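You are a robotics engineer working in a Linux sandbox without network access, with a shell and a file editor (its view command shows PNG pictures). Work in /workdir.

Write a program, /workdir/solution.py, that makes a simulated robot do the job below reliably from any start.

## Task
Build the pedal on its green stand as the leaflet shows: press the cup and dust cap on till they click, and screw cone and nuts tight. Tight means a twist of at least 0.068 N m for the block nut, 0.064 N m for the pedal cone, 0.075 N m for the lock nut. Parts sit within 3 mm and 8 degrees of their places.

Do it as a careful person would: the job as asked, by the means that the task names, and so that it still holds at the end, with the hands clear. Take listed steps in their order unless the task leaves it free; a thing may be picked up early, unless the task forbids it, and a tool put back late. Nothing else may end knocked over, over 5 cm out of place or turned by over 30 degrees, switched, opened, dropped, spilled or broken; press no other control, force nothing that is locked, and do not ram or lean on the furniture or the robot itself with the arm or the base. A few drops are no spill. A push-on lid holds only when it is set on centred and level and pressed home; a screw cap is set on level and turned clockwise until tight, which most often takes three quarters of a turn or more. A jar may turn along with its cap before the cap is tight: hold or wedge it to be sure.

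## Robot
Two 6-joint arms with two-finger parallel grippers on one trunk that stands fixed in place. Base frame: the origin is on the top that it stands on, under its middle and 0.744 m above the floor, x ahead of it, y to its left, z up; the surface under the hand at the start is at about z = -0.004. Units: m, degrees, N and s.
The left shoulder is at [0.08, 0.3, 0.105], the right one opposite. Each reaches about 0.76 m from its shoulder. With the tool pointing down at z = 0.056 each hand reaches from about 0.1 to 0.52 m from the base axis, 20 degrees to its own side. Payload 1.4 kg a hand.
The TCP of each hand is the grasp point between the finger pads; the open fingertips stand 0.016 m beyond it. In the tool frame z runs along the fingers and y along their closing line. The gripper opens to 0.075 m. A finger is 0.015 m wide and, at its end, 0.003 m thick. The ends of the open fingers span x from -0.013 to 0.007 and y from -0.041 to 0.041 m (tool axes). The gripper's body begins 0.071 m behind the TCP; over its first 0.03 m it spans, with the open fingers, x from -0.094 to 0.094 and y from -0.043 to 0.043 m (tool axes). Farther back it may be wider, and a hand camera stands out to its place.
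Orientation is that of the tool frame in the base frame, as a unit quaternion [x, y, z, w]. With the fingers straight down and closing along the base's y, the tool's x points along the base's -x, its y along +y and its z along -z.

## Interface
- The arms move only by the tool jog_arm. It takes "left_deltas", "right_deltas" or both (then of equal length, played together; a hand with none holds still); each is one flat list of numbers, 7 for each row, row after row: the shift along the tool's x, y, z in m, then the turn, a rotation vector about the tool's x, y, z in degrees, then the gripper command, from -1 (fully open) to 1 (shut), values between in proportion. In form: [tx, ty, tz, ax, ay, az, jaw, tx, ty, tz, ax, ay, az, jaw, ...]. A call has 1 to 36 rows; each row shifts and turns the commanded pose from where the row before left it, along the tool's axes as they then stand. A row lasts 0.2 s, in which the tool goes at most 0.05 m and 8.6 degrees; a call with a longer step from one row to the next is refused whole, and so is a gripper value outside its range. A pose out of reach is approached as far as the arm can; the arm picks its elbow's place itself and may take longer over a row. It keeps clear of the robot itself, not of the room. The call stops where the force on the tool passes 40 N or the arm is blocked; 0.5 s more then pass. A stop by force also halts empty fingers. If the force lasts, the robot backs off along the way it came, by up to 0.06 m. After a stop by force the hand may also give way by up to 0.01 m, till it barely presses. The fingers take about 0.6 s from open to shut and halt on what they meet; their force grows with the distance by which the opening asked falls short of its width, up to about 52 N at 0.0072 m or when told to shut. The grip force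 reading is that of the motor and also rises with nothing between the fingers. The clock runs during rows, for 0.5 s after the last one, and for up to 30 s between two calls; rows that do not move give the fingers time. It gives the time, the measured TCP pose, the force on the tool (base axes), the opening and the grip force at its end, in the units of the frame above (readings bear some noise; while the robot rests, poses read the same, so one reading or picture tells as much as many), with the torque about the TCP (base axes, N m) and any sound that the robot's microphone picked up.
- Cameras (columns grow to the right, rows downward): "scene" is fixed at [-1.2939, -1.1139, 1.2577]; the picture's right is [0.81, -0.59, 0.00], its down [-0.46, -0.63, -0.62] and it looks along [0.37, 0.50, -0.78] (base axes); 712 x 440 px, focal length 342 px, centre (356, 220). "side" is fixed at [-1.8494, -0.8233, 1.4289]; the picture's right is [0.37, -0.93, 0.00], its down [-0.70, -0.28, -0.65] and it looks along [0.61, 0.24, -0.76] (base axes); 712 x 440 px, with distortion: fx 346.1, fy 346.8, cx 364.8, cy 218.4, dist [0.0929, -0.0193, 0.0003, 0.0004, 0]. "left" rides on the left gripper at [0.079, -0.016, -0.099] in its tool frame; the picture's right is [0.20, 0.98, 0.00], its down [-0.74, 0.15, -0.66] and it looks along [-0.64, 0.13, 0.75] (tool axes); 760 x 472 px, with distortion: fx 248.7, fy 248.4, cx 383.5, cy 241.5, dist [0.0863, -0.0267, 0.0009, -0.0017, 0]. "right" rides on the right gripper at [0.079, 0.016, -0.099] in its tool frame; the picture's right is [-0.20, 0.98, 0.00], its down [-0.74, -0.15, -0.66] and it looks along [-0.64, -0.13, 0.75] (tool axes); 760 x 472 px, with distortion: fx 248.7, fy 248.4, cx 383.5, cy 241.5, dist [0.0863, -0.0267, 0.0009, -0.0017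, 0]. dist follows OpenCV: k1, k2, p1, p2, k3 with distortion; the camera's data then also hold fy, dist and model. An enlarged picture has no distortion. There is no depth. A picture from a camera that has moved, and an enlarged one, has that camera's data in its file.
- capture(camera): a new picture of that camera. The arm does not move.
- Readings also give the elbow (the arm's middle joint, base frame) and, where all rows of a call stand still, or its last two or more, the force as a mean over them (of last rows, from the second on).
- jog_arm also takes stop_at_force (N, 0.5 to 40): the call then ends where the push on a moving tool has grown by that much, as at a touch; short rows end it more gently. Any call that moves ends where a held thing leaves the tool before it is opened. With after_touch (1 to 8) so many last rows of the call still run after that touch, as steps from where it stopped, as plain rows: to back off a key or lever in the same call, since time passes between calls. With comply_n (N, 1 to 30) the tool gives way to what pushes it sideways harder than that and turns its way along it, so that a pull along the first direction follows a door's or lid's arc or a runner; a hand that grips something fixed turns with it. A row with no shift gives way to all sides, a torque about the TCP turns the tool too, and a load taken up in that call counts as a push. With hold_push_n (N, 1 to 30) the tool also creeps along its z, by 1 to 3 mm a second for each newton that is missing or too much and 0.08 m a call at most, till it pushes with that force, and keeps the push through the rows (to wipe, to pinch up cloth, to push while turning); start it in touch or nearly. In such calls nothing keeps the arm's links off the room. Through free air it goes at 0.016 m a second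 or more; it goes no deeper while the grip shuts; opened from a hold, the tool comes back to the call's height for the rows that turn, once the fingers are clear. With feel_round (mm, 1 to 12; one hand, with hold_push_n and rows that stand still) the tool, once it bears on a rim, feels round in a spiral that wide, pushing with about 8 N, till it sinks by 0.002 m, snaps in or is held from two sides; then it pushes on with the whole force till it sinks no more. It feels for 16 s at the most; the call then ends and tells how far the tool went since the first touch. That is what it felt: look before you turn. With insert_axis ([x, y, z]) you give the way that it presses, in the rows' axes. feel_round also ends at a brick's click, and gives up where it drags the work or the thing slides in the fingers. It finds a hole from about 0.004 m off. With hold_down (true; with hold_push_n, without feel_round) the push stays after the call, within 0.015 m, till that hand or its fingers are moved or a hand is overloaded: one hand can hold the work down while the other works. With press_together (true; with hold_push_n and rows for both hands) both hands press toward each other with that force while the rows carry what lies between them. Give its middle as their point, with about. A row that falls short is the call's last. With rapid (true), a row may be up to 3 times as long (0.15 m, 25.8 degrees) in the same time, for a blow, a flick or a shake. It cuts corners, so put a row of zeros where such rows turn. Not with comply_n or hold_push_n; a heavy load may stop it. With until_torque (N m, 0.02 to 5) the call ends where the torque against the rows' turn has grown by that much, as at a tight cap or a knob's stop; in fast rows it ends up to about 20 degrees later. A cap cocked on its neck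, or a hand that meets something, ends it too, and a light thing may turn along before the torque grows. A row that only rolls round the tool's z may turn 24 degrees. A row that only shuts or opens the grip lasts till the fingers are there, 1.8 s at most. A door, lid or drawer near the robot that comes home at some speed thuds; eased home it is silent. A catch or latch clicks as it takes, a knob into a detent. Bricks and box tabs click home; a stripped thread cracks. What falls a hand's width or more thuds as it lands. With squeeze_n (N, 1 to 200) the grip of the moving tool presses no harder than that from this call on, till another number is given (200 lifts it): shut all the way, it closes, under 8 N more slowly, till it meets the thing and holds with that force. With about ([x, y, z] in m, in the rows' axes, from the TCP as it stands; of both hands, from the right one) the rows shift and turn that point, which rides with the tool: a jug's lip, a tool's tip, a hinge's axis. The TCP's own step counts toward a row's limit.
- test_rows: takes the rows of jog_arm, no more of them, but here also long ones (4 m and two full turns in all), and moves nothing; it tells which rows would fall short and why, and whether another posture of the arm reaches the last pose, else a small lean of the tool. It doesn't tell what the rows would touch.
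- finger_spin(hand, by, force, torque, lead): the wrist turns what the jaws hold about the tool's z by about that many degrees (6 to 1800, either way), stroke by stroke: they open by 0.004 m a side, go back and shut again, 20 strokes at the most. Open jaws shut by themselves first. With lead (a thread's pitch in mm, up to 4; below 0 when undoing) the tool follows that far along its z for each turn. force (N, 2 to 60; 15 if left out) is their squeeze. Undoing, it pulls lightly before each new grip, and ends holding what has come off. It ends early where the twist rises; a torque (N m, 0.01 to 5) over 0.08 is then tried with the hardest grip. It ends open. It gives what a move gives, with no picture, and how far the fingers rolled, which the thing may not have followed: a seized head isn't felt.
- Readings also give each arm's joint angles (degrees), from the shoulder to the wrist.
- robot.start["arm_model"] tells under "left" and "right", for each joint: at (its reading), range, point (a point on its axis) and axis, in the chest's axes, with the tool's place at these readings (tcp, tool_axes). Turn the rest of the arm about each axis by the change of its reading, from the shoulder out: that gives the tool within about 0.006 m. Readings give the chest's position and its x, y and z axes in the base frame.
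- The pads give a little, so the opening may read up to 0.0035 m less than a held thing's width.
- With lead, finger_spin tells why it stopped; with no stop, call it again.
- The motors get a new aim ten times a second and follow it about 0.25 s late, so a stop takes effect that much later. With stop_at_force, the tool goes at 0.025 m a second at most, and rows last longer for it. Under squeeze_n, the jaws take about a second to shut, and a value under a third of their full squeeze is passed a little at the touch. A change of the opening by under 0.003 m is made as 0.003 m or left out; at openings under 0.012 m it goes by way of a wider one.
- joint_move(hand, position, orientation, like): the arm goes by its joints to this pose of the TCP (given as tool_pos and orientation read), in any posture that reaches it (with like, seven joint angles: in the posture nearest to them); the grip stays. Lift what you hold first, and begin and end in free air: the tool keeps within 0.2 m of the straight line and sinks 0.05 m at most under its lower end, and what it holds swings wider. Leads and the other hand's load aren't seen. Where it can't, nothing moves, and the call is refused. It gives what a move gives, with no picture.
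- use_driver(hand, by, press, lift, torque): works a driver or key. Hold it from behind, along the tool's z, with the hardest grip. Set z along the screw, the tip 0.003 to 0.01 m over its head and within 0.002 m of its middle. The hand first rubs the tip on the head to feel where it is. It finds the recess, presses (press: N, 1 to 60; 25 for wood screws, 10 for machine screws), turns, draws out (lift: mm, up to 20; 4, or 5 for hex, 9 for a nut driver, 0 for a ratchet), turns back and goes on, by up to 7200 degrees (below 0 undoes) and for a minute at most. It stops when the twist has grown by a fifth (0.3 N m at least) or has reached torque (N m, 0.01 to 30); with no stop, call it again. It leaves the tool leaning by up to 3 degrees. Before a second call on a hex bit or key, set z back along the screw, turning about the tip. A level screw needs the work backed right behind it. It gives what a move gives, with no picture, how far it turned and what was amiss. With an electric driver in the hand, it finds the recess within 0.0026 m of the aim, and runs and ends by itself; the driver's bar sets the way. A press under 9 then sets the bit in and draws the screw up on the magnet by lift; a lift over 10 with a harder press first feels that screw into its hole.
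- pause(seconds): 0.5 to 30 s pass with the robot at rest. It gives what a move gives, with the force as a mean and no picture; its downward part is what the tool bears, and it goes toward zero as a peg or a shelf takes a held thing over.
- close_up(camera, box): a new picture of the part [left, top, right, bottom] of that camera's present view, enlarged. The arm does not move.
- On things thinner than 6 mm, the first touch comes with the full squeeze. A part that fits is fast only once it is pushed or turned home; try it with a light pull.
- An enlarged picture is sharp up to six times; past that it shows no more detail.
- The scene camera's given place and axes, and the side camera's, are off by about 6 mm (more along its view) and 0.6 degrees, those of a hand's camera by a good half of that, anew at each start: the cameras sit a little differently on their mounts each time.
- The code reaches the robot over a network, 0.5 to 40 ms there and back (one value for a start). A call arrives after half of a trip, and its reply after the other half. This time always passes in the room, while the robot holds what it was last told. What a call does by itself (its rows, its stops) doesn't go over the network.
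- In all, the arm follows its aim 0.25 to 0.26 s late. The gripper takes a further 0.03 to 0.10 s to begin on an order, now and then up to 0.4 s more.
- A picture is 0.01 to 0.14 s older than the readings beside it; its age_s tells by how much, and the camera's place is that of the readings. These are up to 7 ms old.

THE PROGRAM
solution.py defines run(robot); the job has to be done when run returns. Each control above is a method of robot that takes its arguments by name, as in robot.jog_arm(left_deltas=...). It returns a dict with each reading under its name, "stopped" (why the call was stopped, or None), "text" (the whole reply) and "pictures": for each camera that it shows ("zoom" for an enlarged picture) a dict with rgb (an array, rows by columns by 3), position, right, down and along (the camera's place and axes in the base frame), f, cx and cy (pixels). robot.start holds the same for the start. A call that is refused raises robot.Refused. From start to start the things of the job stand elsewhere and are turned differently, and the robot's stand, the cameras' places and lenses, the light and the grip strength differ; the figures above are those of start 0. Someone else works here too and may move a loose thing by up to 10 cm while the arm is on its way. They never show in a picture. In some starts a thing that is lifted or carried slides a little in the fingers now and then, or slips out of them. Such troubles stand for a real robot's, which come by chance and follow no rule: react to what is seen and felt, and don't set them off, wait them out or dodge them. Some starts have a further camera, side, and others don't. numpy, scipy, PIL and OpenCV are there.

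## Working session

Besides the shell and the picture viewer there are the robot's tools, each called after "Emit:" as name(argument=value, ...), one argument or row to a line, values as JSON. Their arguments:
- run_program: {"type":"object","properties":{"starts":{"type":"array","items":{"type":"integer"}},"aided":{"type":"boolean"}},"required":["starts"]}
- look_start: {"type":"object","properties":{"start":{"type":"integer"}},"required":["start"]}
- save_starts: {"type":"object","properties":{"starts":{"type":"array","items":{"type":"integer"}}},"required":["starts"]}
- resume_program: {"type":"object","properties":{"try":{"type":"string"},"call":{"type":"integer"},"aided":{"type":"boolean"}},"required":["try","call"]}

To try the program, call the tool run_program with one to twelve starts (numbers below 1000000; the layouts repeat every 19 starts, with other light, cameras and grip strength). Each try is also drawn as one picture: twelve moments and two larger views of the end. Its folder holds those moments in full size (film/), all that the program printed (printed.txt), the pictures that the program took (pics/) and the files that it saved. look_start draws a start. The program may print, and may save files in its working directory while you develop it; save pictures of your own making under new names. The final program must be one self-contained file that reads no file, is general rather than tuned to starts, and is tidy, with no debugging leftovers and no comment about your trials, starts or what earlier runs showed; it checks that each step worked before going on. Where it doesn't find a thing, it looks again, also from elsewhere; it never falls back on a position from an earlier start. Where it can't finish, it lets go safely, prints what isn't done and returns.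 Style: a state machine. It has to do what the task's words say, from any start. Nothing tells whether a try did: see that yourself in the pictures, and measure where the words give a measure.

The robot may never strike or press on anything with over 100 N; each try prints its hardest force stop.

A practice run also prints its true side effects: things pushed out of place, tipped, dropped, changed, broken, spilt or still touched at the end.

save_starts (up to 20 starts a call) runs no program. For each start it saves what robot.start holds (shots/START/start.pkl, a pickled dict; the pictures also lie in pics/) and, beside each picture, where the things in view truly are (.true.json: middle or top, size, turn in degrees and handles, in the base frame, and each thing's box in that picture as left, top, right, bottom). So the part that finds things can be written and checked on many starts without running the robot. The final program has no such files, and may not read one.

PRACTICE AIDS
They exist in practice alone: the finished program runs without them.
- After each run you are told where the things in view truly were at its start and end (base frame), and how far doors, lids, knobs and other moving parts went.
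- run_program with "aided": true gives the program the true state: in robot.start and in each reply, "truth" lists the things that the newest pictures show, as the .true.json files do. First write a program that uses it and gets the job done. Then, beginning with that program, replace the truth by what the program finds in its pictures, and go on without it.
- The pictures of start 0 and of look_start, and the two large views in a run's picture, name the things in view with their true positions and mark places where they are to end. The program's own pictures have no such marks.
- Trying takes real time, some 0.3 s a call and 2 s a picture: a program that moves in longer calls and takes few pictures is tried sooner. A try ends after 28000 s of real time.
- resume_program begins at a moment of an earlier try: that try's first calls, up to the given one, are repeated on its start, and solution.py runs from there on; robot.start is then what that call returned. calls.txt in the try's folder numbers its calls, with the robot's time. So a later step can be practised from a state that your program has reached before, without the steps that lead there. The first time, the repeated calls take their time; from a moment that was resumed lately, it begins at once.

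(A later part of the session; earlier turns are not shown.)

```bash
cd /workdir && cat src/k_skill.py src/l_fix.py
```

```text
from j_plan import *


# ---------------------------------------------------------------- handling parts

class Handler:
    """Picks parts up, regrips them and threads them on, guided by both hand cameras."""
    AT_PART = np.diag([1, 1, 1, 0.02, 0.02, 0.02])

    def __init__(self, cell):
        self.cell = cell
        self.gauge = Gauge(cell)
        self.planner = Planner(cell)

    def shows(self, arm, part):
        """Whether a part shows about where it is thought to be."""
        if self.gauge.inspect(arm, part):
            return True
        part.doubt = part.doubt + (slip(part, 2) if part.holder else resting_doubt(part.kind, part.frame, 7 * MM))
        self.gauge.loosen(arm, 2)
        return self.gauge.inspect(arm, part)

    def take(self, part, descent):
        """Comes up to a part in stages, with a look after each, and closes the fingers on it."""
        arm, grip, way = descent.arm, descent.grip, descent.way
        arm.set_opening(descent.opening if part.holder else arm.WIDEST)
        self.cell.enter(descent)
        self.gauge.loosen(arm, 3 if part.holder else 0)
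        clear = (apply(part.place, part.shape.corners) @ way).max() - (apply(grip.hand(part.place), TIP_CORNERS) @ way).min()
        for gap, tolerance in ((clear + 8 * MM, 2 * MM), (2 * MM, 1.5 * MM)):
            if not self.shows(arm, part):
                if not part.holder:
                    part.lose()
                raise Setback(f"the {part.kind.name} is not where it was")
            arm.set_opening(descent.opening)
            goal = shifted(grip.hand(part.place), min(gap, (arm.hand - grip.hand(part.place))[:3, 3] @ way) * way)
            arm.glide(goal)
            arm.settle(goal, apply(goal, PAD), self.AT_PART, tolerance)
        for attempt in range(4):
            self.gauge.inspect(arm, part)
            goal = grip.hand(part.place)
            if attempt == 3 or arm.miss(goal, apply(goal, PAD), self.AT_PART) < 0.8 * MM:
                break
            arm.settle(goal, apply(goal, PAD), self.AT_PART, 0.6 * MM)
        self.grasp(arm, part, grip)

    def grasp(self, arm, part, grip):
        frame = inverse(arm.hand) @ part.place
        arm.set_opening(0, squeeze_n=part.kind.squeeze)
        trace("  grasp", arm.side, difference(frame, grip.frame) / np.repeat([MM, DEG], 3), "width", arm.width, grip.width, arm.reply[arm.side + "_grip_force"])  # DEV
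        if not arm.holds(grip.width):
            raise Setback(f"the fingers missed the {part.kind.name}")
        frame = shifted(frame, -EY * apply(frame, apply(inverse(grip.frame), PAD))[1])
        part.pass_to(arm, upright_grip(part.kind, Grip(frame, grip.band)).frame)
        part.band, part.doubt = grip.band, slip(part, 1.0)

    def check_hold(self, arm):
        """Makes sure that the fingers still hold their part, and looks how it sits in them."""
        part = arm.part
        if not arm.holds(part.band.width * MM):
            raise Setback(f"the {part.kind.name} has left the fingers")
        part.doubt = part.doubt + slip(part, 1.0)
        seen = self.gauge.inspect(arm, part)  # DEV
        trace("  hold", seen, arm.width, part.frame[:3, 3] / MM, part.frame[:3, 2].round(3)); return  # DEV
        self.gauge.inspect(arm, part)

    def pick(self, part, descent):
        arm = descent.arm
        self.cell.park(arm.twin)
        self.take(part, descent)
        arm.glide(shifted(arm.hand, 14 * MM * EZ), 4 * MM, free=False)
        arm.back_out()
        self.check_hold(arm)

    def hand_over(self, part, angles, descent):
        giver, taker = part.holder, descent.arm
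        self.cell.park(taker)
        self.cell.travel(giver, angles)
        self.check_hold(giver)
        self.take(part, descent)
        giver.way_out = -descent.way, giver.hand[:3, 3] - 30 * MM * descent.way
        giver.let_go(giver.width + 14 * MM)
        giver.back_out()
        taker.back_out()
        self.check_hold(taker)

    def set_down(self, part, descent):
        arm, planned = descent.arm, part.frame
        self.cell.park(arm.twin)
        self.cell.enter(descent)
        self.check_hold(arm)
        hand = descent.grip.hand(descent.place) @ planned @ inverse(part.frame)
        arm.glide(shifted(hand, 8 * MM * EZ))
        arm.glide(shifted(hand, -2.5 * MM * EZ), 2 * MM, free=False)
        part.pass_to(None, descent.place)
        part.doubt = resting_doubt(part.kind, part.frame, 5 * MM)
        arm.let_go(arm.width + 8 * MM)
        arm.set_opening(descent.opening)
        arm.back_out()

    # threading on

    def post_watcher(self, arm, places):
        """Brings the other arm to where it is clear of a part held at the places, and sees the first from aside."""
        watcher, middle = arm.twin, places[0][:3, 3]
        hands = [place @ inverse(arm.part.frame) for place in places]
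        sight = unit((hands[0] @ arm.mount)[:2, 3] - middle[:2])
        worker = [body for hand in hands if arm.reach(hand) is not None
                  for body in arm.hand_bodies(hand, arm.width) + arm.link_bodies(arm.reach(hand))]

        def cost(offsets, postures):
            distance = np.linalg.norm(offsets, axis=1)
            return (5 * distance + 2.5 * (np.abs(unit(offsets[:, :2]) @ sight) - 0.35) ** 2
                    + 2 * (offsets[:, 2] / distance - 0.35) ** 2 + 0.05 * np.linalg.norm(postures - watcher.angles, axis=1))

        def full_cost(angles):
            camera = watcher.camera(watcher.real.forward(angles), self.cell.things()[2:] + worker[:7])
            points = visible_edges([(arm.part.shape, places[0])], camera.eye)[0]
            shown = camera.sees(points[points[:, 2] < middle[2] + 30 * MM]).mean()
            return cost(camera.eye[None] - middle, angles[None])[0] - 1.6 * min(shown, 0.55)

        watcher.set_opening(watcher.WIDEST)
        points = middle + np.array([(0, 0, -16), (14, 0, 0), (-14, 0, 0), (0, 14, 0), (0, -14, 0), (0, 0, 20)]) * MM
        postures = self.cell.viewpoints(watcher, points, cost, self.cell.furniture + worker[2:7], also=worker)
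        self.cell.go_to_any(watcher, sorted(itertools.islice(postures, 40), key=full_cost)[self.cell.setbacks:])

    def measure(self, arm, sliding=0.25):
        arm.part.doubt = arm.part.doubt + slip(arm.part, sliding)
        return self.gauge.measure(arm.part, self.cell.arms)

    def hand_for(self, descent, place):
        """The hand's pose that has the held part at place, turned no more from the planned one than is needed."""
        part, planned = descent.arm.part, descent.grip.hand(descent.place)[:3, :3]
        hand = place @ inverse(part.frame)
        if part.kind.swivels:
            axes = rotation(0.5 * rotation_vector(hand[:3, :3] @ planned.T) * (1, 1, 0)) @ planned
            return pose(place[:3, 3] - axes @ part.frame[:3, 3], axes)
        return hand if part.kind.keyed else turned(hand, EZ * wrap(heading(planned[:, 1]) - heading(hand[:3, 1])), place[:3, 3])

    def line_up(self, descent, place, weights, tolerance):
        """Brings the held part to a place in free air until the cameras see it there."""
        arm = descent.arm
        for attempt in range(8):
            goal = self.hand_for(descent, place)
            if norm(arm.part.place[:3, 3] - place[:3, 3]) > 4 * MM:
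                arm.glide(goal, 5 * MM)
            arm.settle(goal, place[:3, 3], weights, 0.8 * tolerance)
            self.measure(arm)
            if arm.miss(self.hand_for(descent, place), place[:3, 3], weights) < tolerance * (1 + 0.15 * attempt):
                break

    def thread_on(self, descent, mouth, gaps):
        """Gets the held part past a mouth. The elbow alone makes the last move, so that it runs true."""
        arm, part = descent.arm, descent.arm.part
        hand, jacobian = arm.real.jacobian(arm.angles)
        way = lever(part.place[:3, 3] - hand[:3, 3]) @ jacobian[:, 2]
        lean = 0.006 if part.kind.swivels else 0.015
        weights = np.diag([1, 1, 0.3, lean, lean, 0.03 if part.kind is PLATE else 0.006])
        weights[:2, 2] = -way[:2] / way[2]
        for gap in gaps:
            self.line_up(descent, nudged(mouth, way * gap / way[2]), weights, max(0.18 * gap, 0.45 * MM))
        arm.drive([arm.angles + np.eye(6)[2] * (mouth[2, 3] - 4 * MM - part.place[2, 3]) / way[2]], free=False)
        for attempt in range(5):
            trace("  entering")  # DEV
            seen, off = self.measure(arm, 0.6), part.place[:3, 3] - mouth[:3, 3]
            if seen and off[2] < -2 * MM and norm(off[:2]) < (4 * MM if part.kind in (BARREL, CAP) else 2.5 * MM):
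                return True
            if attempt < 4:
                place = shifted(mouth, -4 * MM * EZ - 0.4 * MM * attempt * unit(off * (1, 1, 0)))
                arm.nudge(self.hand_for(descent, place), place[:3, 3], self.AT_PART, free=False)
        arm.glide(shifted(arm.hand, (mouth[2, 3] + 4 * MM - part.place[2, 3]) * EZ), 4 * MM, free=False)
        self.measure(arm, 1.0)
        return False

    def lower(self, descent, place):
        """Slides the held part down in stages, each of which presses only lightly on whatever stops it."""
        arm, part = descent.arm, descent.arm.part
        for stage in itertools.count():
            goal = shifted(place, max(0.0, part.place[2, 3] - place[2, 3] - min(8 + 6 * stage, 20) * MM) * EZ)
            arm.glide(self.hand_for(descent, goal), 4 * MM, free=False)
            if goal[2, 3] == place[2, 3] or part.place[2, 3] > goal[2, 3] + 4 * MM:
                return

    def put_on(self, part, step, descent):
        """Threads the held part on, slides it down as far as it goes and lets go of it."""
        arm = descent.arm
        self.cell.park(arm.twin)
        self.cell.enter(descent)
        self.check_hold(arm)
        if norm(difference(part.frame, descent.grip.frame) / np.repeat([2.5 * MM, 9 * DEG], 3)) > 1 + part.kind.height / (40 * MM):
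            raise Setback(f"the {part.kind.name} has slid in the fingers")
        self.post_watcher(arm, [step.frame((step.mouths[-1] + 3) * MM, descent.yaw), descent.place, part.place])
        self.measure(arm)
        for height in np.array(step.mouths) * MM:
            mouth, gaps = step.frame(height, descent.yaw), np.array([8, 2.5]) * MM
            if height < step.mouths[0] * MM:
                self.lower(descent, shifted(mouth, 3 * MM * EZ))
                gaps = [1.5 * MM]
            if not (self.thread_on(descent, mouth, gaps) or any(self.thread_on(descent, mouth, gaps[-1:]) for _ in range(2))):
                raise Setback(f"the {part.kind.name} does not go on")
            trace("  entered True")  # DEV
        for attempt in range(6):
            self.lower(descent, shifted(descent.place, min(attempt, 2) * 0.8 * MM * level(2.4 * attempt) - 1 * MM * EZ))
            self.measure(arm, 0.6)
            if part.place[2, 3] < descent.place[2, 3] + 2.5 * MM:
                break
        self.gauge.teach(arm)
        part.pass_to(None, step.frame(part.place[2, 3], heading(part.place[:3, 0])))
        part.step = step
        arm.let_go(arm.width + 8 * MM)
        arm.back_out()

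    # checking

    def find_on_pedal(self, part, heights, arms):
        """Looks for a part at each of the heights on its rod or spindle in turn, and tells whether it shows."""
        yaw = heading(part.frame[:3, 0])
        for height in heights:
            part.frame = part.step.frame(height, yaw)
            part.doubt = spread(np.array([0.6, 0.6, 0.7 if part.kind is CAGE else 2]) * MM, np.array([2, 2, 5]) * DEG)
            if self.gauge.measure(part, arms, part.kind.spins(10 * DEG) if part.kind is not PLATE else [HERE]) \
                    and part.frame[2, 3] > (part.step.seat - 3) * MM:
                return True
        part.frame = part.step.frame(heights[0], yaw)
        return False

    def look_down(self, part):
        """Brings a camera to where it looks steeply down on a part, from a side chosen by chance. Gives its arm."""
        points = part.frame[:3, 3] + np.array([(15, 0, 0), (-15, 0, 0), (0, 15, 0), (0, -15, 0), (0, 0, 25)]) * MM
        best = 0.15 * EZ + 0.07 * level(self.cell.random.uniform(0, 2 * np.pi))
        for arm in sorted(self.cell.arms, key=lambda arm: norm(arm.foot)):
            self.cell.park(arm.twin)
            arm.set_opening(arm.WIDEST)
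            if self.cell.go_to_any(arm, self.cell.viewpoints(arm, points, lambda offsets, _: np.linalg.norm(offsets - best, axis=1),
                                                             self.cell.furniture)):
                return arm
        raise Setback(f"no camera gets a view of the {part.kind.name}")

    def locate_built(self, part):
        """Measures a part that has been let go of on the pedal, and tells whether it is there."""
        heights = np.arange(part.step.rest * MM, part.frame[2, 3] + 2 * MM, 3 * MM) if part.frame[2, 3] > part.step.rest * MM \
            else [part.frame[2, 3]]
        trace("  released")  # DEV
        if part.kind is not CAGE and self.find_on_pedal(part, heights, self.cell.arms):
            return True
        return any(self.find_on_pedal(part, heights, [self.look_down(part)]) for _ in range(3))

    def sits_well(self, part):
        askew = part.kind.keyed and abs(wrap(heading(part.frame[:3, 0]), np.pi / 2)) > 5.5 * DEG
        return part.frame[2, 3] < (part.step.rest + 2.5) * MM and not askew
from k_skill import *


# ---------------------------------------------------------------- screwing and pressing

class Fixer(Handler):
    """Screws nuts tight in strokes about their axis, and presses parts home."""
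    AT_NUT = np.diag([0.5, 0.5, 1, 0.01, 0.01, 0.01])
    IDLE_TWIST = 0.11
    SPARE_TWIST = 0.04

    def come_down(self, descent, part):
        """Brings the open fingers down around a part on the pedal."""
        arm = descent.arm
        self.cell.park(self.cell.other(arm))
        arm.set_opening(descent.opening + 6 * MM)
        self.cell.travel(arm, descent.above)
        hand = descent.grip.hand(descent.place)
        for rise in (arm.hand[2, 3] - hand[2, 3] - 4 * MM, 8 * MM):
            self.gauge.measure(part, [arm])
            arm.glide(shifted(hand, rise * EZ), 6 * MM)
            arm.settle(shifted(hand, rise * EZ), apply(hand, PAD), self.AT_PART, 1.5 * MM)
        self.gauge.measure(part, [arm])
        self.gauge.teach(arm)
        arm.set_opening(descent.opening)

    def swing(self, arm, grip, step, height, start, end, lift):
        path = [arm.angles]
        for azimuth in np.linspace(start, end, int(abs(end - start) / (7.5 * DEG)) + 2)[1:]:
            path.append(arm.reach(shifted(grip.hand(step.held_at(height, azimuth)), lift * EZ), path[-1]))
            if path[-1] is None:
                raise Setback(f"the {arm.side} arm cannot swing round the {step.kind.name}")
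        arm.drive(path[1:], free=lift > 0)

    def read_nut(self, arm, part, step):
        """The nut's height, and an azimuth from which the fingers meet two of its flats."""
        part.frame = step.frame(part.frame[2, 3], heading(part.frame[:3, 0]))
        part.doubt = spread(np.array([0.1, 0.1, 0.4]) * MM, np.array([0.3, 0.3, 6]) * DEG)
        if not self.gauge.measure(part, [arm], part.kind.spins(10 * DEG)):
            raise Setback(f"the {part.kind.name} does not show on its thread")
        return part.frame[2, 3], heading(part.frame[:3, 0]) + 30 * DEG

    def twist(self, arm):
        """The torque with which the arm turns clockwise, its own friction included."""
        return arm.reply[arm.side + "_ft_torque"][2]

    def stroke(self, descent, step, height, azimuths, squeeze, enough):
        """Grips the nut and turns it through the azimuths until the twist is enough. Gives each stop and its twist."""
        arm, hand = descent.arm, descent.grip.hand(step.held_at(height, azimuths[0]))
        arm.settle(hand, apply(hand, PAD), self.AT_NUT, 0.9 * MM, 3)
        arm.set_opening(0, squeeze_n=squeeze)
        trace("  shut", round(azimuths[0] / DEG), arm.width, arm.reply[arm.side + "_grip_force"])  # DEV
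        if not 0.8 < arm.width / descent.grip.width < 1.2:
            raise Setback(f"the fingers missed the {step.kind.name}")
        twists = []
        for start, end in itertools.pairwise(azimuths):
            self.swing(arm, descent.grip, step, height, start, end, -0.5 * MM)
            trace("  off", (apply(inverse(step.held_at(height, end)), apply(arm.hand, PAD)) - apply(inverse(descent.grip.frame), PAD)) / MM, arm.reply[arm.side + "_wrist_force"])  # DEV
            readings = [self.twist(arm)]
            while np.mean(readings) > enough and len(readings) < 3:
                arm.rest()
                readings.append(self.twist(arm))
            trace("  turned", round(end / DEG), arm.width, arm.reply[arm.side + "_grip_force"], np.mean(readings), readings)  # DEV
            twists.append(np.mean(readings))
            if twists[-1] > enough:
                break
        arm.let_go(descent.opening)
        return azimuths[len(twists)], twists

    def screw(self, part, step):
        """Runs a nut down and tightens it until the twist has twice exceeded the idle one by more than is asked."""
        descent, span = self.planner.turning(part, step)
        if descent is None:
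            raise Setback(f"no arm can turn the {part.kind.name}")
        arm, high, low = descent.arm, descent.yaw + span / 2, descent.yaw - span / 2
        trace("  turning", arm.side, "lean", np.arccos(-descent.grip.frame[2, 2]) / DEG, high / DEG, span / DEG)  # DEV
        self.come_down(descent, part)
        for start, end in itertools.pairwise((descent.yaw, low, high)):
            self.swing(arm, descent.grip, step, part.frame[2, 3], start, end, 3 * MM)
            self.gauge.measure(part, [arm])
            self.gauge.teach(arm)
        idle, proofs, finishing = [self.IDLE_TWIST] * 3, 0, 0.0
        for count in range(int(26 * 2 * np.pi / span)):
            height, flat = self.read_nut(arm, part, step)
            near, start = height < (step.seat + 0.7) * MM or proofs > 0, high
            square = high - 25 * DEG + wrap(flat - high + 25 * DEG, 60 * DEG)
            if near and low + 20 * DEG < square < high - 8 * DEG:
                start = square
                self.swing(arm, descent.grip, step, height, high, start, 1 * MM)
                self.gauge.measure(part, [arm])
            azimuths = np.linspace(start, low, round((start - low) / (20 * DEG)) + 1 if near or len(idle) < 10 else 2)
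            enough = np.median(idle) + step.torque + self.SPARE_TWIST
            squeeze = np.interp(finishing / DEG, (500, 900), (24, 45)) if near else 12
            end, twists = self.stroke(descent, step, height, azimuths, squeeze, enough)
            part.frame = step.frame(height, flat - 30 * DEG - start + end)
            proofs, finishing = proofs + (twists[-1] > enough), finishing + near * (start - end)
            if proofs == 2:
                self.withdraw(descent)
                return twists[-1] - np.median(idle)
            if finishing > 1300 * DEG:
                break
            idle += [] if near else twists
            self.swing(arm, descent.grip, step, height, end, high, 1 * MM)
        raise Setback(f"the {part.kind.name} does not get tight")

    def press(self, part, step):
        descent = self.planner.pressing(part, step)
        if descent is None:
            raise Setback(f"no arm can press the {part.kind.name}")
        arm = descent.arm
        trace("  pressing", arm.side, "lean", np.arccos(-descent.grip.frame[2, 2]) / DEG, descent.yaw / DEG)  # DEV
        self.come_down(descent, part)
        for rise in (2 * MM, 0):
            hand = descent.grip.hand(step.frame(part.frame[2, 3] + rise, descent.yaw))
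            arm.settle(hand, apply(hand, PAD), self.AT_PART, 0.7 * MM)
            self.gauge.measure(part, [arm])
        arm.set_opening(0, squeeze_n=30)
        angles, (hand, jacobian) = arm.angles, arm.real.jacobian(arm.angles)
        tip = apply(hand, TIP_CORNERS[1])
        give = -(lever(tip - hand[:3, 3]) @ jacobian)[2] / arm.STIFFNESS
        for force in range(4, 53, 4):
            stopped = arm.command([angles + give * (force - k) for k in (2, 0, 0)])
            moved = apply(arm.real.forward(arm.angles), TIP_CORNERS[1]) - tip
            wrench = np.r_[arm.reply[arm.side + "_wrist_force"], arm.reply[arm.side + "_ft_torque"]]  # DEV
            trace("  push", force, moved / MM, wrench, "tau", arm.told.jacobian(arm.angles)[1].T @ wrench, "lag", (arm.aim - arm.angles) / DEG, arm.width, stopped)  # DEV
            if stopped or arm.reply.get("heard") or norm(moved[:2]) > 7 * MM or moved[2] < -(12 + 0.4 * force) * MM:
                break
        arm.command(np.linspace(arm.aim, angles, 5)[1:])
        arm.let_go(descent.opening)
        self.withdraw(descent)
        part.doubt = spread(np.array([0.3, 0.3, 2.5]) * MM, 1 * DEG)
        self.gauge.measure(part, [arm])
```

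```bash
cd /workdir && cat src/m_search.py dev/rec.py dev/exp10.py dev/fake.py dev/build.py dev/common.py dev/ed.py
```

```text
from l_fix import *


# ---------------------------------------------------------------- looking for parts

def silhouette(view, shape, frame):
    mask = np.zeros(view.size[::-1], np.uint8)
    cv2.fillConvexPoly(mask, cv2.convexHull(np.round(view.project(apply(frame, shape.corners))).astype(np.int32)), 1)
    return mask


class Finder:
    """Looks for parts: on their pegs, and wherever something shows that is not the wood of board and table."""
    AREA = np.array([0.48, 0.32])
    SPOTS = np.array(list(itertools.product(np.arange(-0.44, 0.45, 0.04), np.arange(-0.28, 0.29, 0.04), [0.01])))
    RANGE = 0.34
    GROUND = (BOARD, TABLE, PEG)

    def __init__(self, cell):
        self.cell = cell
        self.woods = {arm: {} for arm in cell.arms}

    def missing(self):
        return [part for part in self.cell.parts if part.frame is None]

    def accept(self, kind, frame):
        part = next(part for part in self.missing() if part.kind is kind)
        part.frame, part.doubt = frame, resting_doubt(kind, frame, 4 * MM)
        trace("  FOUND", kind.name, apply(frame, kind.shape.middle) / MM, frame[:3, 2].round(2))  # DEV

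    def inward(self, points):
        """How far inside the board's rim the points lie."""
        return (BOARD_HALF - np.abs(apply(inverse(self.cell.board), points)[..., :2])).min(axis=-1)

    def patches(self, arm, view, oddness):
        """The patches of a picture that are unlike the wood, each with whether all of it shows."""
        grid = np.stack(np.meshgrid(*(np.arange(1.5, size, 4) for size in view.size)), axis=-1)
        ground = on_level(view, grid.reshape(-1, 2), 1 * MM)
        free = (np.abs(ground[:, :2]) < self.AREA).all(axis=1) & ~hidden(ground, view.eye, view.blockers, 3.5 * MM)
        tone, inward = cv2.GaussianBlur(view.tone, (0, 0), 0.8), self.inward(ground)
        for name, zone in (("board", inward > 10 * MM), ("table", inward < -20 * MM)):
            samples = view.sample(tone, grid).reshape(-1, 3)[zone & free]
            if len(samples) > 600:
                mean, covariance = np.median(samples, axis=0), np.diag([0.12, 0.04, 0.02]) ** 2
                for _ in range(3):
                    misfit = (np.linalg.solve(covariance, (samples - mean).T).T * (samples - mean)).sum(axis=1)
                    usual = samples[misfit <= max(10, np.percentile(misfit, 20))]
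                    mean, covariance = usual.mean(axis=0), np.cov(usual.T) + np.diag([0.08, 0.02, 0.01]) ** 2
                self.woods[arm][name] = mean, np.linalg.cholesky(np.linalg.inv(covariance))
        mask = free = cv2.resize(free.reshape(grid.shape[:2]).astype(np.uint8), view.size, interpolation=cv2.INTER_NEAREST)
        for mean, whitening in self.woods[arm].values():
            mask = mask & (np.linalg.norm((tone - mean) @ whitening, axis=2) > oddness)
        for operation, size in ((cv2.MORPH_CLOSE, 7), (cv2.MORPH_OPEN, 7)):
            mask = cv2.morphologyEx(mask, operation, cv2.getStructuringElement(cv2.MORPH_ELLIPSE, (size, size)))
        count, labels = cv2.connectedComponents(mask)
        inner = cv2.erode(free, np.ones((5, 5), np.uint8), borderValue=0)
        return [(labels == k, inner[labels == k].mean() > 0.97) for k in range(1, count)]

    def laid(self, view, pixel, kind, tilt):
        """The frames of a part that shows at the pixel and lies at that tilt on the board or on the table."""
        attitudes, frames = kind.attitudes(tilt, 12 * DEG), []
        for floor, side in ((0, 1), (TABLE_LEVEL, -1)):
            spot = on_level(view, pixel, floor + apply(attitudes[0], kind.shape.middle)[2])[0]
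            if side * self.inward(spot) > -10 * MM or side < 0 and not frames:
                frames += [shifted(attitude, (*spot[:2], floor)) for attitude in attitudes]
        return frames

    def fit_resting(self, view, spot, kind, tilt):
        """The best fit of a part at that tilt that covers the spot in the picture."""
        bodies, pixel, scale = [(kind.shape, HERE)], view.project(spot)[0], view.focal[0] / norm(spot - view.eye)
        if kind is BARREL:  # it mirrors the wood, so that only one of its ends may stand out
            places = [place for frame in self.laid(view, pixel, kind, tilt)
                      for place in view.slide(placed(bodies, frame), kind.shape.radius * scale, 4)]
            pixel = pixel + max(places, key=lambda place: place[0], default=(0, 0))[1]
        return best_fit(view, bodies, self.laid(view, pixel, kind, tilt), 10 * MM * scale,
                        lambda frame: resting_doubt(kind, frame, 10 * MM))

    def identify(self, arm, wide, patch, view, spot):
        """What a patch of the wide picture is, by the enlarged view of it: (how sure, kind, frame)."""
        wanted, verdicts = [part.kind for part in self.missing()], [(0.0, None, None)]
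        brightest = max(mean[0] for mean, _ in self.woods[arm].values())
        size = np.sqrt(patch.sum() / np.pi) * apply(inverse(wide.frame), spot)[2] / wide.focal[0]
        for kind in dict.fromkeys(part.kind for part in self.cell.parts if not part.step):
            for tilt in kind.rests if size < 2 * kind.shape.radius else ():
                fit = self.fit_resting(view, spot, kind, tilt)
                cover, core = silhouette(wide, kind.shape, fit.frame), silhouette(view, kind.shape, fit.frame)
                core = view.tone[cv2.erode(core, np.ones((7, 7), np.uint8)) > 0, 0]
                if fit.merit > 0.33 and cover.any() and len(core):
                    explained = cv2.dilate(cover, np.ones((7, 7), np.uint8))[patch].mean()
                    filled = 0.6 if kind is BARREL else patch[cover > 0].mean()
                    dark = np.percentile(core, 75) < brightest - 0.45
                    sure = (fit.merit + 0.6 * explained + 0.3 * filled - 0.3 * (kind is not CONE and dark != (kind is BLOCK))
                            - 0.1 * (kind not in wanted) - 0.06 * (tilt % 180 != 0))
                    verdicts.append((sure, kind, fit.frame))
                    fit.told = "%s%d %.2f (m%.2f e%.2f f%.2f d%.2f)" % (kind.name, tilt, sure, fit.merit, explained, filled, np.percentile(core, 75) - brightest); self.told.append((sure, fit.told))  # DEV
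        return max(verdicts, key=lambda verdict: verdict[0])

    def check_pegs(self, arm, wide):
        for step in STEPS:
            kind, frame = step.kind, self.cell.peg(step)
            corners, distance = apply(frame, kind.shape.corners), norm(frame[:3, 3] - wide.eye)
            if any(part.kind is kind for part in self.missing()) and (step.peg[2] or kind is BARREL) \
                    and distance < self.RANGE and wide.sees(corners + MM * EZ, 10).mean() > 0.85:
                view = self.cell.look(arm, corners, self.GROUND, border=16)
                fit = best_fit(view, [(kind.shape, HERE)], [frame @ spin for spin in kind.spins(10 * DEG)],
                               10 * MM * view.focal[0] / distance, lambda guess: resting_doubt(kind, guess, 5 * MM))
                trace("  peg", view.n, kind.name, round(fit.merit, 2), (fit.frame[:3, 3] - frame[:3, 3]) / MM)  # DEV
                if fit.merit > 0.42:
                    self.accept(kind, fit.frame)
                    wide.blockers.append((kind.shape, fit.frame))

    def scan(self, arm, oddness, certainty):
        """Examines all that is near the camera. Tells which spots it has seen, and where else something may be."""
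        wide, leads, found = self.cell.look(arm, without=self.GROUND), [], []
        self.check_pegs(arm, wide)
        for patch, whole in self.patches(arm, wide, oddness):
            ground = on_level(wide, np.argwhere(patch)[:, ::-1], 8 * MM)
            spot, extent = ground.mean(axis=0), norm(np.ptp(ground, axis=0))
            if not self.missing() or extent > 0.22 or hidden(spot[None], wide.eye, found, 3 * MM).any():
                continue
            if not whole or norm(spot - wide.eye) > self.RANGE + 0.04:
                leads += [spot] * bool(whole)
                continue
            view = self.cell.look(arm, ground, self.GROUND, border=45)
            self.told = []  # DEV
            sure, kind, frame = self.identify(arm, wide, patch, view, spot)
            trace("  patch", view.n, (spot / MM).round(), [t for _, t in sorted(self.told)[:-3:-1]])  # DEV
            if sure > certainty and any(part.kind is kind for part in self.missing()):
                self.accept(kind, frame)
                found.append((kind.shape, frame))
        seen = np.linalg.norm(self.SPOTS - wide.eye, axis=1) < self.RANGE
        for offset in np.array([(28, 0, 0), (-28, 0, 0), (0, 28, 0), (0, -28, 0), (0, 0, 50)]) * MM:
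            seen &= arm.camera().sees(self.SPOTS + offset)
        return seen & wide.sees(self.SPOTS), leads

    def visit(self, spot, skew):
        """Brings a camera above the spot, and toward skew from it. Gives the arm, or None if none can see the spot."""
        for arm in sorted(self.cell.arms, key=lambda arm: abs(norm(arm.foot - spot) - 0.3)):
            def cost(offsets, postures):
                return 9 * np.linalg.norm(offsets - skew - 0.21 * EZ, axis=1) + 0.2 * np.linalg.norm(postures - arm.angles, axis=1)

            goals = self.cell.viewpoints(arm, spot + np.array([(-20, -20, 0), (20, 20, 0), (0, 0, 30)]) * MM, cost,
                                         [(STAND, HERE), *self.cell.furniture])
            goals = [goal for goal in itertools.islice(goals, 3) if norm(arm.camera(arm.real.forward(goal)).eye - spot) < self.RANGE]
            if goals:
                self.cell.park(arm.twin)
                arm.set_opening(arm.WIDEST)
                if self.cell.go_to_any(arm, goals):
                    return arm
        return None

    def search(self, hints):
        """Scans the table, from the hints outward and more keenly each round, until no part is missing."""
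        for oddness, certainty in ((4.3, 1.3), (3.6, 1.22), (3.0, 1.12)):
            unseen, leads = np.ones(len(self.SPOTS), bool), list(hints)
            while self.missing() and unseen.any():
                remoteness = np.linalg.norm(self.SPOTS[:, None, :2] - np.array(leads)[:, :2], axis=2).min(axis=1)
                index = np.argmin(np.where(unseen, remoteness + 0.2 * np.linalg.norm(self.SPOTS * (1, 2, 0), axis=1), np.inf))
                arm = self.visit(self.SPOTS[index], 0.07 * level(self.cell.random.uniform(0, 2 * np.pi)))
                unseen &= np.linalg.norm(self.SPOTS - self.SPOTS[index], axis=1) > 0.045
                trace("  visit", self.SPOTS[index], arm and arm.side, unseen.sum())  # DEV
                if arm:
                    seen, found = self.scan(arm, oddness, certainty)
                    unseen, leads = unseen & ~seen, leads + found
            if not self.missing():
                return
import pickle,time,os
np.set_printoptions(precision=2,suppress=True,linewidth=170)
LOG=[]; CELL=[None]; TRUTH={}; TAG=['']
def _wrap():
    look=Arm.look
    def logged(self,points=None,*a,**k):
        v=look(self,points,*a,**k); n=len(LOG)
        cv2.imwrite('v%04d.png'%n,v.rgb[:,:,::-1],[cv2.IMWRITE_PNG_COMPRESSION,1])
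        e=dict(n=n,tag=TAG[0],side=self.side,frame=v.frame,hand=self.hand,width=self.width,angles=self.angles,clock=self.reply['clock'],pic=dict(f=v.focal[0],fy=v.focal[1],cx=v.centre[0]+.5,cy=v.centre[1]+.5,dist=v.dist),truth=self.robot.truth,call=self.robot.calls,arms=[(a.hand,a.width,a.mount,a.real.chain(a.angles)[1]) for a in CELL[0].arms],parts=[(p.kind.name,None if p.frame is None else p.place,bool(p.holder)) for p in CELL[0].parts])
        LOG.append(e); v.n=n
        with open('views.pkl','ab') as f: pickle.dump(e,f)
        return v
    Arm.look=logged
_wrap()
class Spy:
    def __init__(s,robot): s.r=robot; s.start=robot.start; s.Refused=robot.Refused; s.truth=robot.start.get('truth'); s.calls=0; s.note(s.start)
    def note(s,r):
        if r.get('truth') and r.get('pictures'):
            s.truth=r['truth']
            for t in r['truth']:
                TRUTH.setdefault(t['name'],[])
                if t['name'] in('tread block','block nut'):
                    TRUTH[t['name']]=[u for u in TRUTH[t['name']] if norm(np.subtract(u['centre'],t['centre']))>.01][-1:]+[t]
                else: TRUTH[t['name']]=[t]
    def __getattr__(s,n):
        def call(**k):
            r=getattr(s.r,n)(**k); s.calls+=1; s.note(r)
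            odd={k:v for k,v in r.items() if v and not k.startswith(('left','right','chest','text','clock','truth','pictures'))}
            lines=[l for l in r['text'].split('\n') if any(w in l.lower() for w in('sound','heard','click','crack','thud'))]
            if odd or lines: trace('  !!',s.calls,n,odd,lines)
            return r
        return call
def true_board():
    t=TRUTH['rubber-block footpedal board'][0]
    return pose([*t['centre'][:2],t['foot_top_z'][0]+.012],rotation(EZ*t['yaw']*DEG))

def note(*a): trace('[%d %.0fs]'%(CELL[0].arms[0].robot.calls,max(x.reply['clock'] for x in CELL[0].arms)),*a)
NAMES={'barrel':'chrome barrel','cup':'pedal cup','cone':'pedal cone','washer':'copper washer'}
KINDS=list(dict.fromkeys(s.kind for s in STEPS))
def true_parts(c):
    B=inverse(true_board())
    for k in KINDS:
        for t in TRUTH.get(NAMES.get(k.name,k.name),[]):
            R=B[:3,:3]@rotation(EZ*t['yaw']*DEG)@rotation(EX*t['tilt']*DEG)
            c.parts.append(Part(k,pose(apply(B,t['centre'])-R@k.shape.middle,R),spread(np.array([2,2,1])*MM,np.array([.3,.3,3])*DEG)))
class _P(pickle.Pickler):
    def persistent_id(s,o):
        if isinstance(o,Spy): return 'robot'
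        if isinstance(o,Step): return 'STEPS[%d]'%STEPS.index(o)
        if isinstance(o,Band): return repr(o)
        if isinstance(o,(Shape,Kind)):
            for k,v in globals().items():
                if v is o and k.isupper(): return k
        if isinstance(o,type) and globals().get(o.__name__) is o and o.__module__==Arm.__module__: return o.__name__
def checkpoint(c,extra=None):
    keep=c._cameras,c.postures,[(a.reply,a.lens) for a in c.arms]; c._cameras={}; c.postures=None
    for a in c.arms: a.reply={k:v for k,v in a.reply.items() if k not in('pictures','truth')}; a.lens={**a.lens,'rgb':np.zeros((472,760,0))}
    with open('ck%d.pkl'%c.arms[0].robot.calls,'wb') as f: _P(f).dump((c,extra,TRUTH,len(LOG)))
    c._cameras,c.postures=keep[:2]; note('CHECKPOINT',extra)
def restore(robot):
    import io,base64,zlib
    class U(pickle.Unpickler):
        def persistent_load(s,k): return robot if k=='robot' else eval(k)
    c,extra,T,n=U(io.BytesIO(zlib.decompress(base64.b64decode(CK)))).load(); TRUTH.update(T); robot.calls=CKCALL; CELL[0]=c
    c.postures=np.random.default_rng(0).uniform(*c.POSTURE_RANGE,(12000,6))*DEG
    return c,extra
def run(robot):
    robot=Spy(robot)
    c,first=restore(robot) if 'CK' in globals() else (setup(robot),0)
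    h=Fixer(c)
    for i,s in list(enumerate(STEPS))[int(first):]:
        TAG[0]=s.kind.name; note('==',s.kind.name)
        if i>=first:
            p=[p for p in c.parts if p.kind is s.kind and not p.step][0]; d=h.planner.direct(p,s); a=d.arm
            h.pick(p,d); note('carry'); h.put_on(a,s); checkpoint(c,i+.5)
        p=[p for p in c.parts if p.step is s][0]
        if s.fixing:
            for k in range(5):
                try: note('fixed',getattr(h,s.fixing)(p,s)); break
                except Setback as e:
                    note('SETBACK',e); a=min(c.arms,key=lambda a:norm(a.hand[:2,3])); trace('  pad',apply(a.hand,PAD)/MM,a.width); h.gauge.measure(p,[a])
                    a.let_go(26*MM); h.withdraw(Descent(a,*[None]*5))
            c.follow_stand(min(c.arms,key=lambda a:norm(a.hand[:2,3])))
        p.frame=s.frame(p.frame[2,3] if i>6 else None,heading(p.frame[:3,0]) if p.kind is not PLATE else 0); checkpoint(c,i+1)
"""kinematic stand-in for smoke tests of planners"""
from common import *
import json,glob
class R:
    Refused=ValueError
    def __init__(s,n): s.start=pickle.load(open(f'/workdir/shots/{n}/start.pkl','rb'))
def truth(n):
    out=[]
    for f in glob.glob(f'/workdir/shots/{n}/pics/*.true.json'):
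        for t in json.load(open(f))['things']:
            if not any(u['name']==t['name'] and u['centre']==t['centre'] for u in out): out.append(t)
    return out
def cell(n,cls=None):
    c=(cls or Cell)(R(n)); th={t['name']:t for t in truth(n)}; c.base=inverse(truthpose(th['pedal stand']))
    c.fixtures[3:]=[(LEAFLET,c.base@truthpose(th['leaflet'])),(WALL,HERE),(POLE,c.base)]
    for a in c.arms:
        a.real=a.drawn=a.told.bent(np.zeros((7,6)),c.base); a.angles=a.HIGH+np.array([15,0,0,0,0,0])*DEG
        def drive(path,free=True,a=a): a.angles=path[-1]; a.rows=len(path)
        a.drive=drive
    return c
NAMES={'barrel':'chrome barrel','cup':'pedal cup','cone':'pedal cone','washer':'copper washer'}
KINDS=list(dict.fromkeys(s.kind for s in STEPS))
def parts(c,n):
    th=truth(n)
    for k in KINDS:
        T=[t for t in th if t['name']==NAMES.get(k.name,k.name)]; st=[s for s in STEPS if s.kind is k]
        if k not in(BLOCK,CUP,CAP): T=[]
        for t in T:
            R=c.base[:3,:3]@rotation(EZ*t['yaw']*DEG)@rotation(EX*t['tilt']*DEG)
            F=pose(apply(c.base,t['centre'])-R@k.shape.middle,R); c.parts.append(Part(k,F,spread(.002,.01)))
        for s in st[len(T):]: c.parts.append(Part(k,pose(np.array(s.peg)*MM),spread(.002,.01)))
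import glob,re,sys
out=''
for f in sorted(glob.glob('/workdir/src/[0-9a-z]*.py')):
    s=re.sub(r'^from [a-z]_\w+ import \*\n','',open(f).read(),flags=re.M).strip('\n')
    out+=s+('\n' if f.endswith('0_head.py') else '\n\n\n')
args=[]
for n in sys.argv[1:]:
    if n.endswith('.pkl'):
        import base64,zlib; args+=['CK=%r'%base64.b64encode(zlib.compress(open(n,'rb').read())),'CKCALL='+re.findall(r'ck(\d+)',n)[0]]
    else: args.append(n)
if not args: out=re.sub(r'^.*# DEV\n','',out,flags=re.M)
for n in args: out+=(open(f'/workdir/dev/{n}.py').read() if '=' not in n else n+'\n')+'\n'
open('/workdir/solution.py','w').write(out.rstrip('\n')+'\n')
compile(out,'solution.py','exec')
import sys,pickle,time; sys.path.insert(0,'/workdir/src')
import glob,os; exec("from %s import *"%os.path.basename(sorted(glob.glob("/workdir/src/[a-z]_*.py"))[-1])[:-3])
from show import mont
np.set_printoptions(precision=2,suppress=True,linewidth=170)
def camframe(p):
    R=Rotation.from_matrix(np.c_[p['right'],p['down'],p['along']]).as_matrix(); return pose(p['position'],R)
def draw(view,bodies,im=None,col=(255,0,0),sc=1):
    im=(view.rgb.copy() if sc==1 else cv2.resize(view.rgb,None,fx=sc,fy=sc,interpolation=cv2.INTER_CUBIC)) if im is None else im
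    p,t=view.outline(bodies)
    if len(p):
        for u,v in (view.project(p)+0.5)*sc-0.5: cv2.circle(im,(int(round(u*16)),int(round(v*16))),14,col,-1,cv2.LINE_AA,4)
    return im
def truthpose(t):
    return pose([*t['centre'][:2],t['foot_top_z'][0]],rotation(EZ*t['yaw']*DEG))
def views(run):
    out=[]
    with open(f'/workdir/runs/{run}/views.pkl','rb') as f:
        while True:
            try: e=pickle.load(f); e['run']=run; out.append(e)
            except EOFError: return out
def rgb(e): return np.ascontiguousarray(cv2.imread('/workdir/runs/%s/v%04d.png'%(e['run'],e['n']))[:,:,::-1])
def view(e):
    bl=[(s,e['hand']@pose(EY*k*e['width']/2)) for k,s in FINGERS.items()]+[(PALM,e['hand'])]
    return View({**e['pic'],'rgb':rgb(e)},e['frame'],bl)
def crop(im,c,r,size=240):
    M=np.array([[size/2/r,0,size/2-c[0]*size/2/r],[0,size/2/r,size/2-c[1]*size/2/r]]); return cv2.warpAffine(im,M,(size,size),flags=cv2.INTER_CUBIC)
def sub(f,a,b,n=1):
    f='/workdir/'+(f if '/' in f else 'src/'+f+'.py'); s=open(f).read(); assert a in s,(f,a); open(f,'w').write(s.replace(a,b) if n==0 else s.replace(a,b,n))
def cut(f,a,b,new):
    """replace from the start of a up to (not including) b; b=None: to the end"""
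    f='/workdir/'+(f if '/' in f else 'src/'+f+'.py'); s=open(f).read(); i=s.index(a); j=len(s) if b is None else s.index(b,i+1); open(f,'w').write(s[:i]+new+s[j:])
```

```bash
cd /workdir && ls runs && cat dev/sc && cat dev/lg && (cd dev; ./sc $(basename $(ls -d ../runs/018*|head -1)) | head -120)
```

```text
002_start6
003_start6
004_start6
005_start4
005_start6
006_start14
006_start2
006_start22
006_start7
007_start2
007_start7
008_start0
008_start15
008_start4
008_start8
009_start11
009_start15
009_start6
009_start8
010_start18
010_start4
011_start18
012_start18
013_start18
014_start18
015_start18
016_start18
017_start18
018_start18
#!/bin/bash
# sc RUN: one line per stroke
awk '/^  at /{gsub(/[\[\]]/," "); z=$4; y=$9} /^  shut/{printf "\nz%.1f y%d | %d w%.1f g%d :",z,y,$2,$3*1000,$4} /^  turned/{printf " %.1f/%d/%d",$3*1000,$4,$5*100} /!!|==|turning|pressing/{printf "\n%s",substr($0,1,150)}' /workdir/runs/$1/log.txt; echo
#!/bin/bash
# lg RUN [grep -v pattern]: compact log
grep -v "${2:-^$}" /workdir/runs/$1/log.txt | sed -E 's/in hand.*//; s/ +/ /g; s/\[ /[/g; s/ \]/]/g; s/([0-9]\.[0-9])[0-9]( |\])/\1\2/g; s/ left / l /; s/ right / r /'

[1732 2100s] == cone
  turning left lean 36.0 117.68743303068513 130.0
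z150.6 y0 | 118 w15.2 g14 : 15.2/14/10 15.2/14/13 15.2/14/12 15.2/13/13 15.2/13/12 15.2/14/9
z150.3 y-126 | 118 w15.6 g12 : 15.6/11/9 15.6/11/11 15.6/11/12 15.6/12/11 15.6/11/13 15.6/11/9
z150.0 y107 | 118 w15.2 g11 : 15.2/11/7
z149.6 y-23 | 118 w15.2 g10 : 15.2/10/11
z149.3 y-149 | 118 w13.6 g13 : 13.6/13/11
z148.9 y78 | 118 w14.4 g7 : 13.6/14/9
z148.6 y-40 | 118 w14.8 g11 : 13.6/10/10
z148.3 y-160 | 118 w15.6 g14 : 14.0/6/9
z147.9 y76 | 118 w14.8 g13 : 13.6/10/9
z147.6 y-40 | 118 w14.8 g11 : 13.6/10/13
z147.2 y-161 | 118 w14.4 g8 : 13.6/9/9
z146.8 y76 | 118 w15.2 g12 : 15.2/12/12
z146.6 y-48 | 118 w15.2 g12 : 13.6/14/14
z146.3 y-160 | 118 w14.4 g9 : 13.6/10/7
z145.9 y80 | 118 w15.2 g10 : 13.6/12/9
z145.6 y-39 | 118 w14.0 g13 : 13.6/10/11
z145.2 y-160 | 118 w13.6 g8 : 13.6/8/8
z144.9 y79 | 118 w13.6 g9 : 15.2/12/10
z144.6 y-2 | 118 w15.2 g11 : 7.2/20/12
z144.8 y-122 | 118 w15.2 g14 : 6.8/39/3
z144.7 y117 | 118 w15.2 g9 : 7.2/22/8
z144.7 y-2 | 118 w15.2 g14 : 14.8/9/7
z144.7 y-122 | 118 w15.2 g13 : 14.8/8/5
z144.7 y117 | 118 w15.6 g10 :
  !! 1913 jog_arm {'stopped': 'stopped in row 13 (left hand): the held thing left the tool; the commanded pose is now the measured one', 'stopped in r
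  turning left lean 36.0 117.70401691781089 130.0
z144.6 y117 | 118 w15.2 g10 : 13.6/11/1 14.4/14/21 7.2/21/16 7.2/22/20 7.2/21/20 7.2/21/15
z144.7 y-1 | 118 w15.2 g11 : 13.6/10/8 14.4/14/18 7.2/12/15 7.6/12/17 7.2/11/16 7.2/12/10
z144.7 y-121 | 118 w15.2 g14 : 7.2/14/14
z144.7 y118 | 118 w15.2 g9 : 7.2/30/9
z144.7 y-1 | 118 w15.2 g12 : 7.2/31/12
z144.7 y-122 | 118 w15.2 g8 : 7.2/44/12
z144.7 y118 | 118 w15.2 g13 :
  !! 1991 jog_arm {'stopped': 'stopped in row 13 (left hand): the held thing left the tool; the commanded pose is now the measured one', 'stopped in r
  turning left lean 36.0 117.75201435637742 130.0
z144.7 y118 | 118 w15.2 g10 : 13.6/11/8 14.4/15/20
  !! 2018 jog_arm {'stopped': 'stopped in row 4 (left hand): the held thing left the tool; the commanded pose is now the measured one', 'stopped in ro
  turning left lean 36.0 117.79049249824324 130.0
z144.6 y118 | 118 w15.6 g8 : 13.6/7/7 14.4/11/20 15.2/10/14 13.6/10/10 14.8/16/22
z144.6 y58 | 88 w13.2 g22 : 14.8/24/24
[2065 2699s] == washer
  !! 2228 jog_arm {'heard': 'thud'} ['heard: thud']
[2231 2861s] == lock nut
  turning left lean 45.0 117.79973900360106 130.0
z161.8 y31 | 118 w12.0 g8 : 11.6/8/8 11.6/7/10 11.6/7/14 11.6/8/16 11.6/7/15 11.6/7/8
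z162.0 y-99 | 118 w12.0 g8 : 11.2/19/11 11.2/19/11 11.2/19/11 11.2/20/14 11.2/19/11 11.2/20/8
z161.8 y139 | 118 w12.0 g9 : 12.0/8/8
z161.4 y20 | 118 w12.0 g8 : 11.2/19/9
z161.1 y-100 | 118 w12.0 g9 : 12.0/7/11
z160.7 y140 | 118 w12.0 g7 : 11.2/19/10
z160.4 y20 | 118 w12.0 g9 : 11.6/7/5
z160.1 y-100 | 118 w12.0 g8 : 11.2/18/10
z159.7 y139 | 118 w11.6 g12 : 11.6/11/11
z159.4 y20 | 118 w12.0 g9 : 11.2/20/11
z159.1 y-100 | 118 w12.0 g9 : 11.6/7/10
z158.8 y140 | 118 w12.0 g6 : 11.2/18/9
z158.4 y19 | 118 w12.0 g9 : 12.0/7/9
z158.1 y-100 | 118 w11.6 g11 : 11.6/11/10
z157.8 y141 | 118 w11.2 g20 : 11.2/20/12
z157.5 y19 | 118 w11.6 g12 : 11.6/13/14
z157.2 y-101 | 118 w12.0 g9 : 11.2/20/10
z156.8 y137 | 118 w12.4 g10 : 12.8/15/19
z156.6 y38 | 118 w12.8 g9 : 12.0/12/15
z156.4 y-89 | 118 w12.0 g9 : 12.4/10/19
z156.5 y150 | 118 w12.0 g15 : 12.4/10/21
z156.5 y30 | 118 w11.6 g15 : 12.0/9/14
z156.5 y-89 | 118 w11.2 g20 : 12.0/9/18
z156.5 y150 | 118 w12.0 g8 : 12.4/10/18
z156.5 y30 | 118 w12.0 g7 : 12.0/9/13
z156.5 y-89 | 118 w11.6 g8 : 12.0/8/12
z156.6 y150 | 118 w11.6 g9 : 12.4/10/15
z156.6 y30 | 118 w11.6 g12 : 12.0/12/18
z156.6 y-89 | 118 w11.6 g18 : 12.4/10/19
z156.6 y150 | 118 w11.2 g21 : 12.4/11/18
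z156.6 y30 | 118 w14.8 g8 :
  turning left lean 36.0 117.7764408910488 130.0
z156.5 y31 | 118 w11.2 g18 : 12.8/15/16 12.8/9/12 12.0/9/22 13.2/15/20 12.4/10/13 12.4/11/19
z156.4 y-88 | 118 w12.0 g7 : 13.2/13/18 12.4/11/10 12.4/9/19 13.2/13/23 12.4/10/15 12.4/10/18
z156.5 y151 | 118 w12.0 g10 : 12.4/11/18
z156.5 y31 | 118 w12.0 g8 : 12.0/10/16
z156.5 y-88 | 118 w12.0 g9 : 12.4/11/19
z156.5 y151 | 118 w12.0 g8 : 12.4/11/19
z156.5 y31 | 118 w11.6 g13 : 12.4/9/15
z156.5 y-89 | 118 w12.0 g8 : 12.4/12/17
z156.5 y151 | 118 w12.0 g7 : 12.0/10/16
z156.5 y31 | 118 w11.2 g19 : 12.4/11/15
z156.5 y-89 | 118 w12.0 g7 : 12.4/10/21
z156.5 y150 | 118 w12.0 g18 : 12.4/12/16
z156.5 y31 | 118 w12.0 g8 : 12.0/9/15
z156.5 y-89 | 118 w15.2 g12 :
  turning left lean 45.0 117.81388479239259 130.0
z156.4 y-89 | 118 w12.0 g10 : 13.2/13/19 12.4/10/8 12.0/12/22 13.2/12/19 12.4/8/10 12.4/12/16
z156.5 y150 | 118 w12.0 g7 : 12.8/14/19 12.4/12/14 12.0/10/21 13.2/15/19 12.0/9/10 12.4/11/20
z156.5 y30 | 118 w12.0 g8 : 12.4/10/16
z156.5 y-89 | 118 w11.6 g15 : 12.0/9/15
z156.5 y150 | 118 w11.2 g19 : 12.0/10/15
z156.5 y31 | 118 w11.2 g18 : 12.0/11/17
z156.5 y-89 | 118 w11.6 g19 : 12.4/11/17
z156.5 y150 | 118 w15.2 g11 :
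  turning left lean 36.0 117.86084679175856 130.0
z156.5 y151 | 118 w15.2 g10 :
  turning left lean 45.0 117.8866831191382 130.0
z156.5 y150 | 118 w15.2 g14 :
[2806 3867s] == dust cap
  pressing right lean 19.999999999999993 150.0
```

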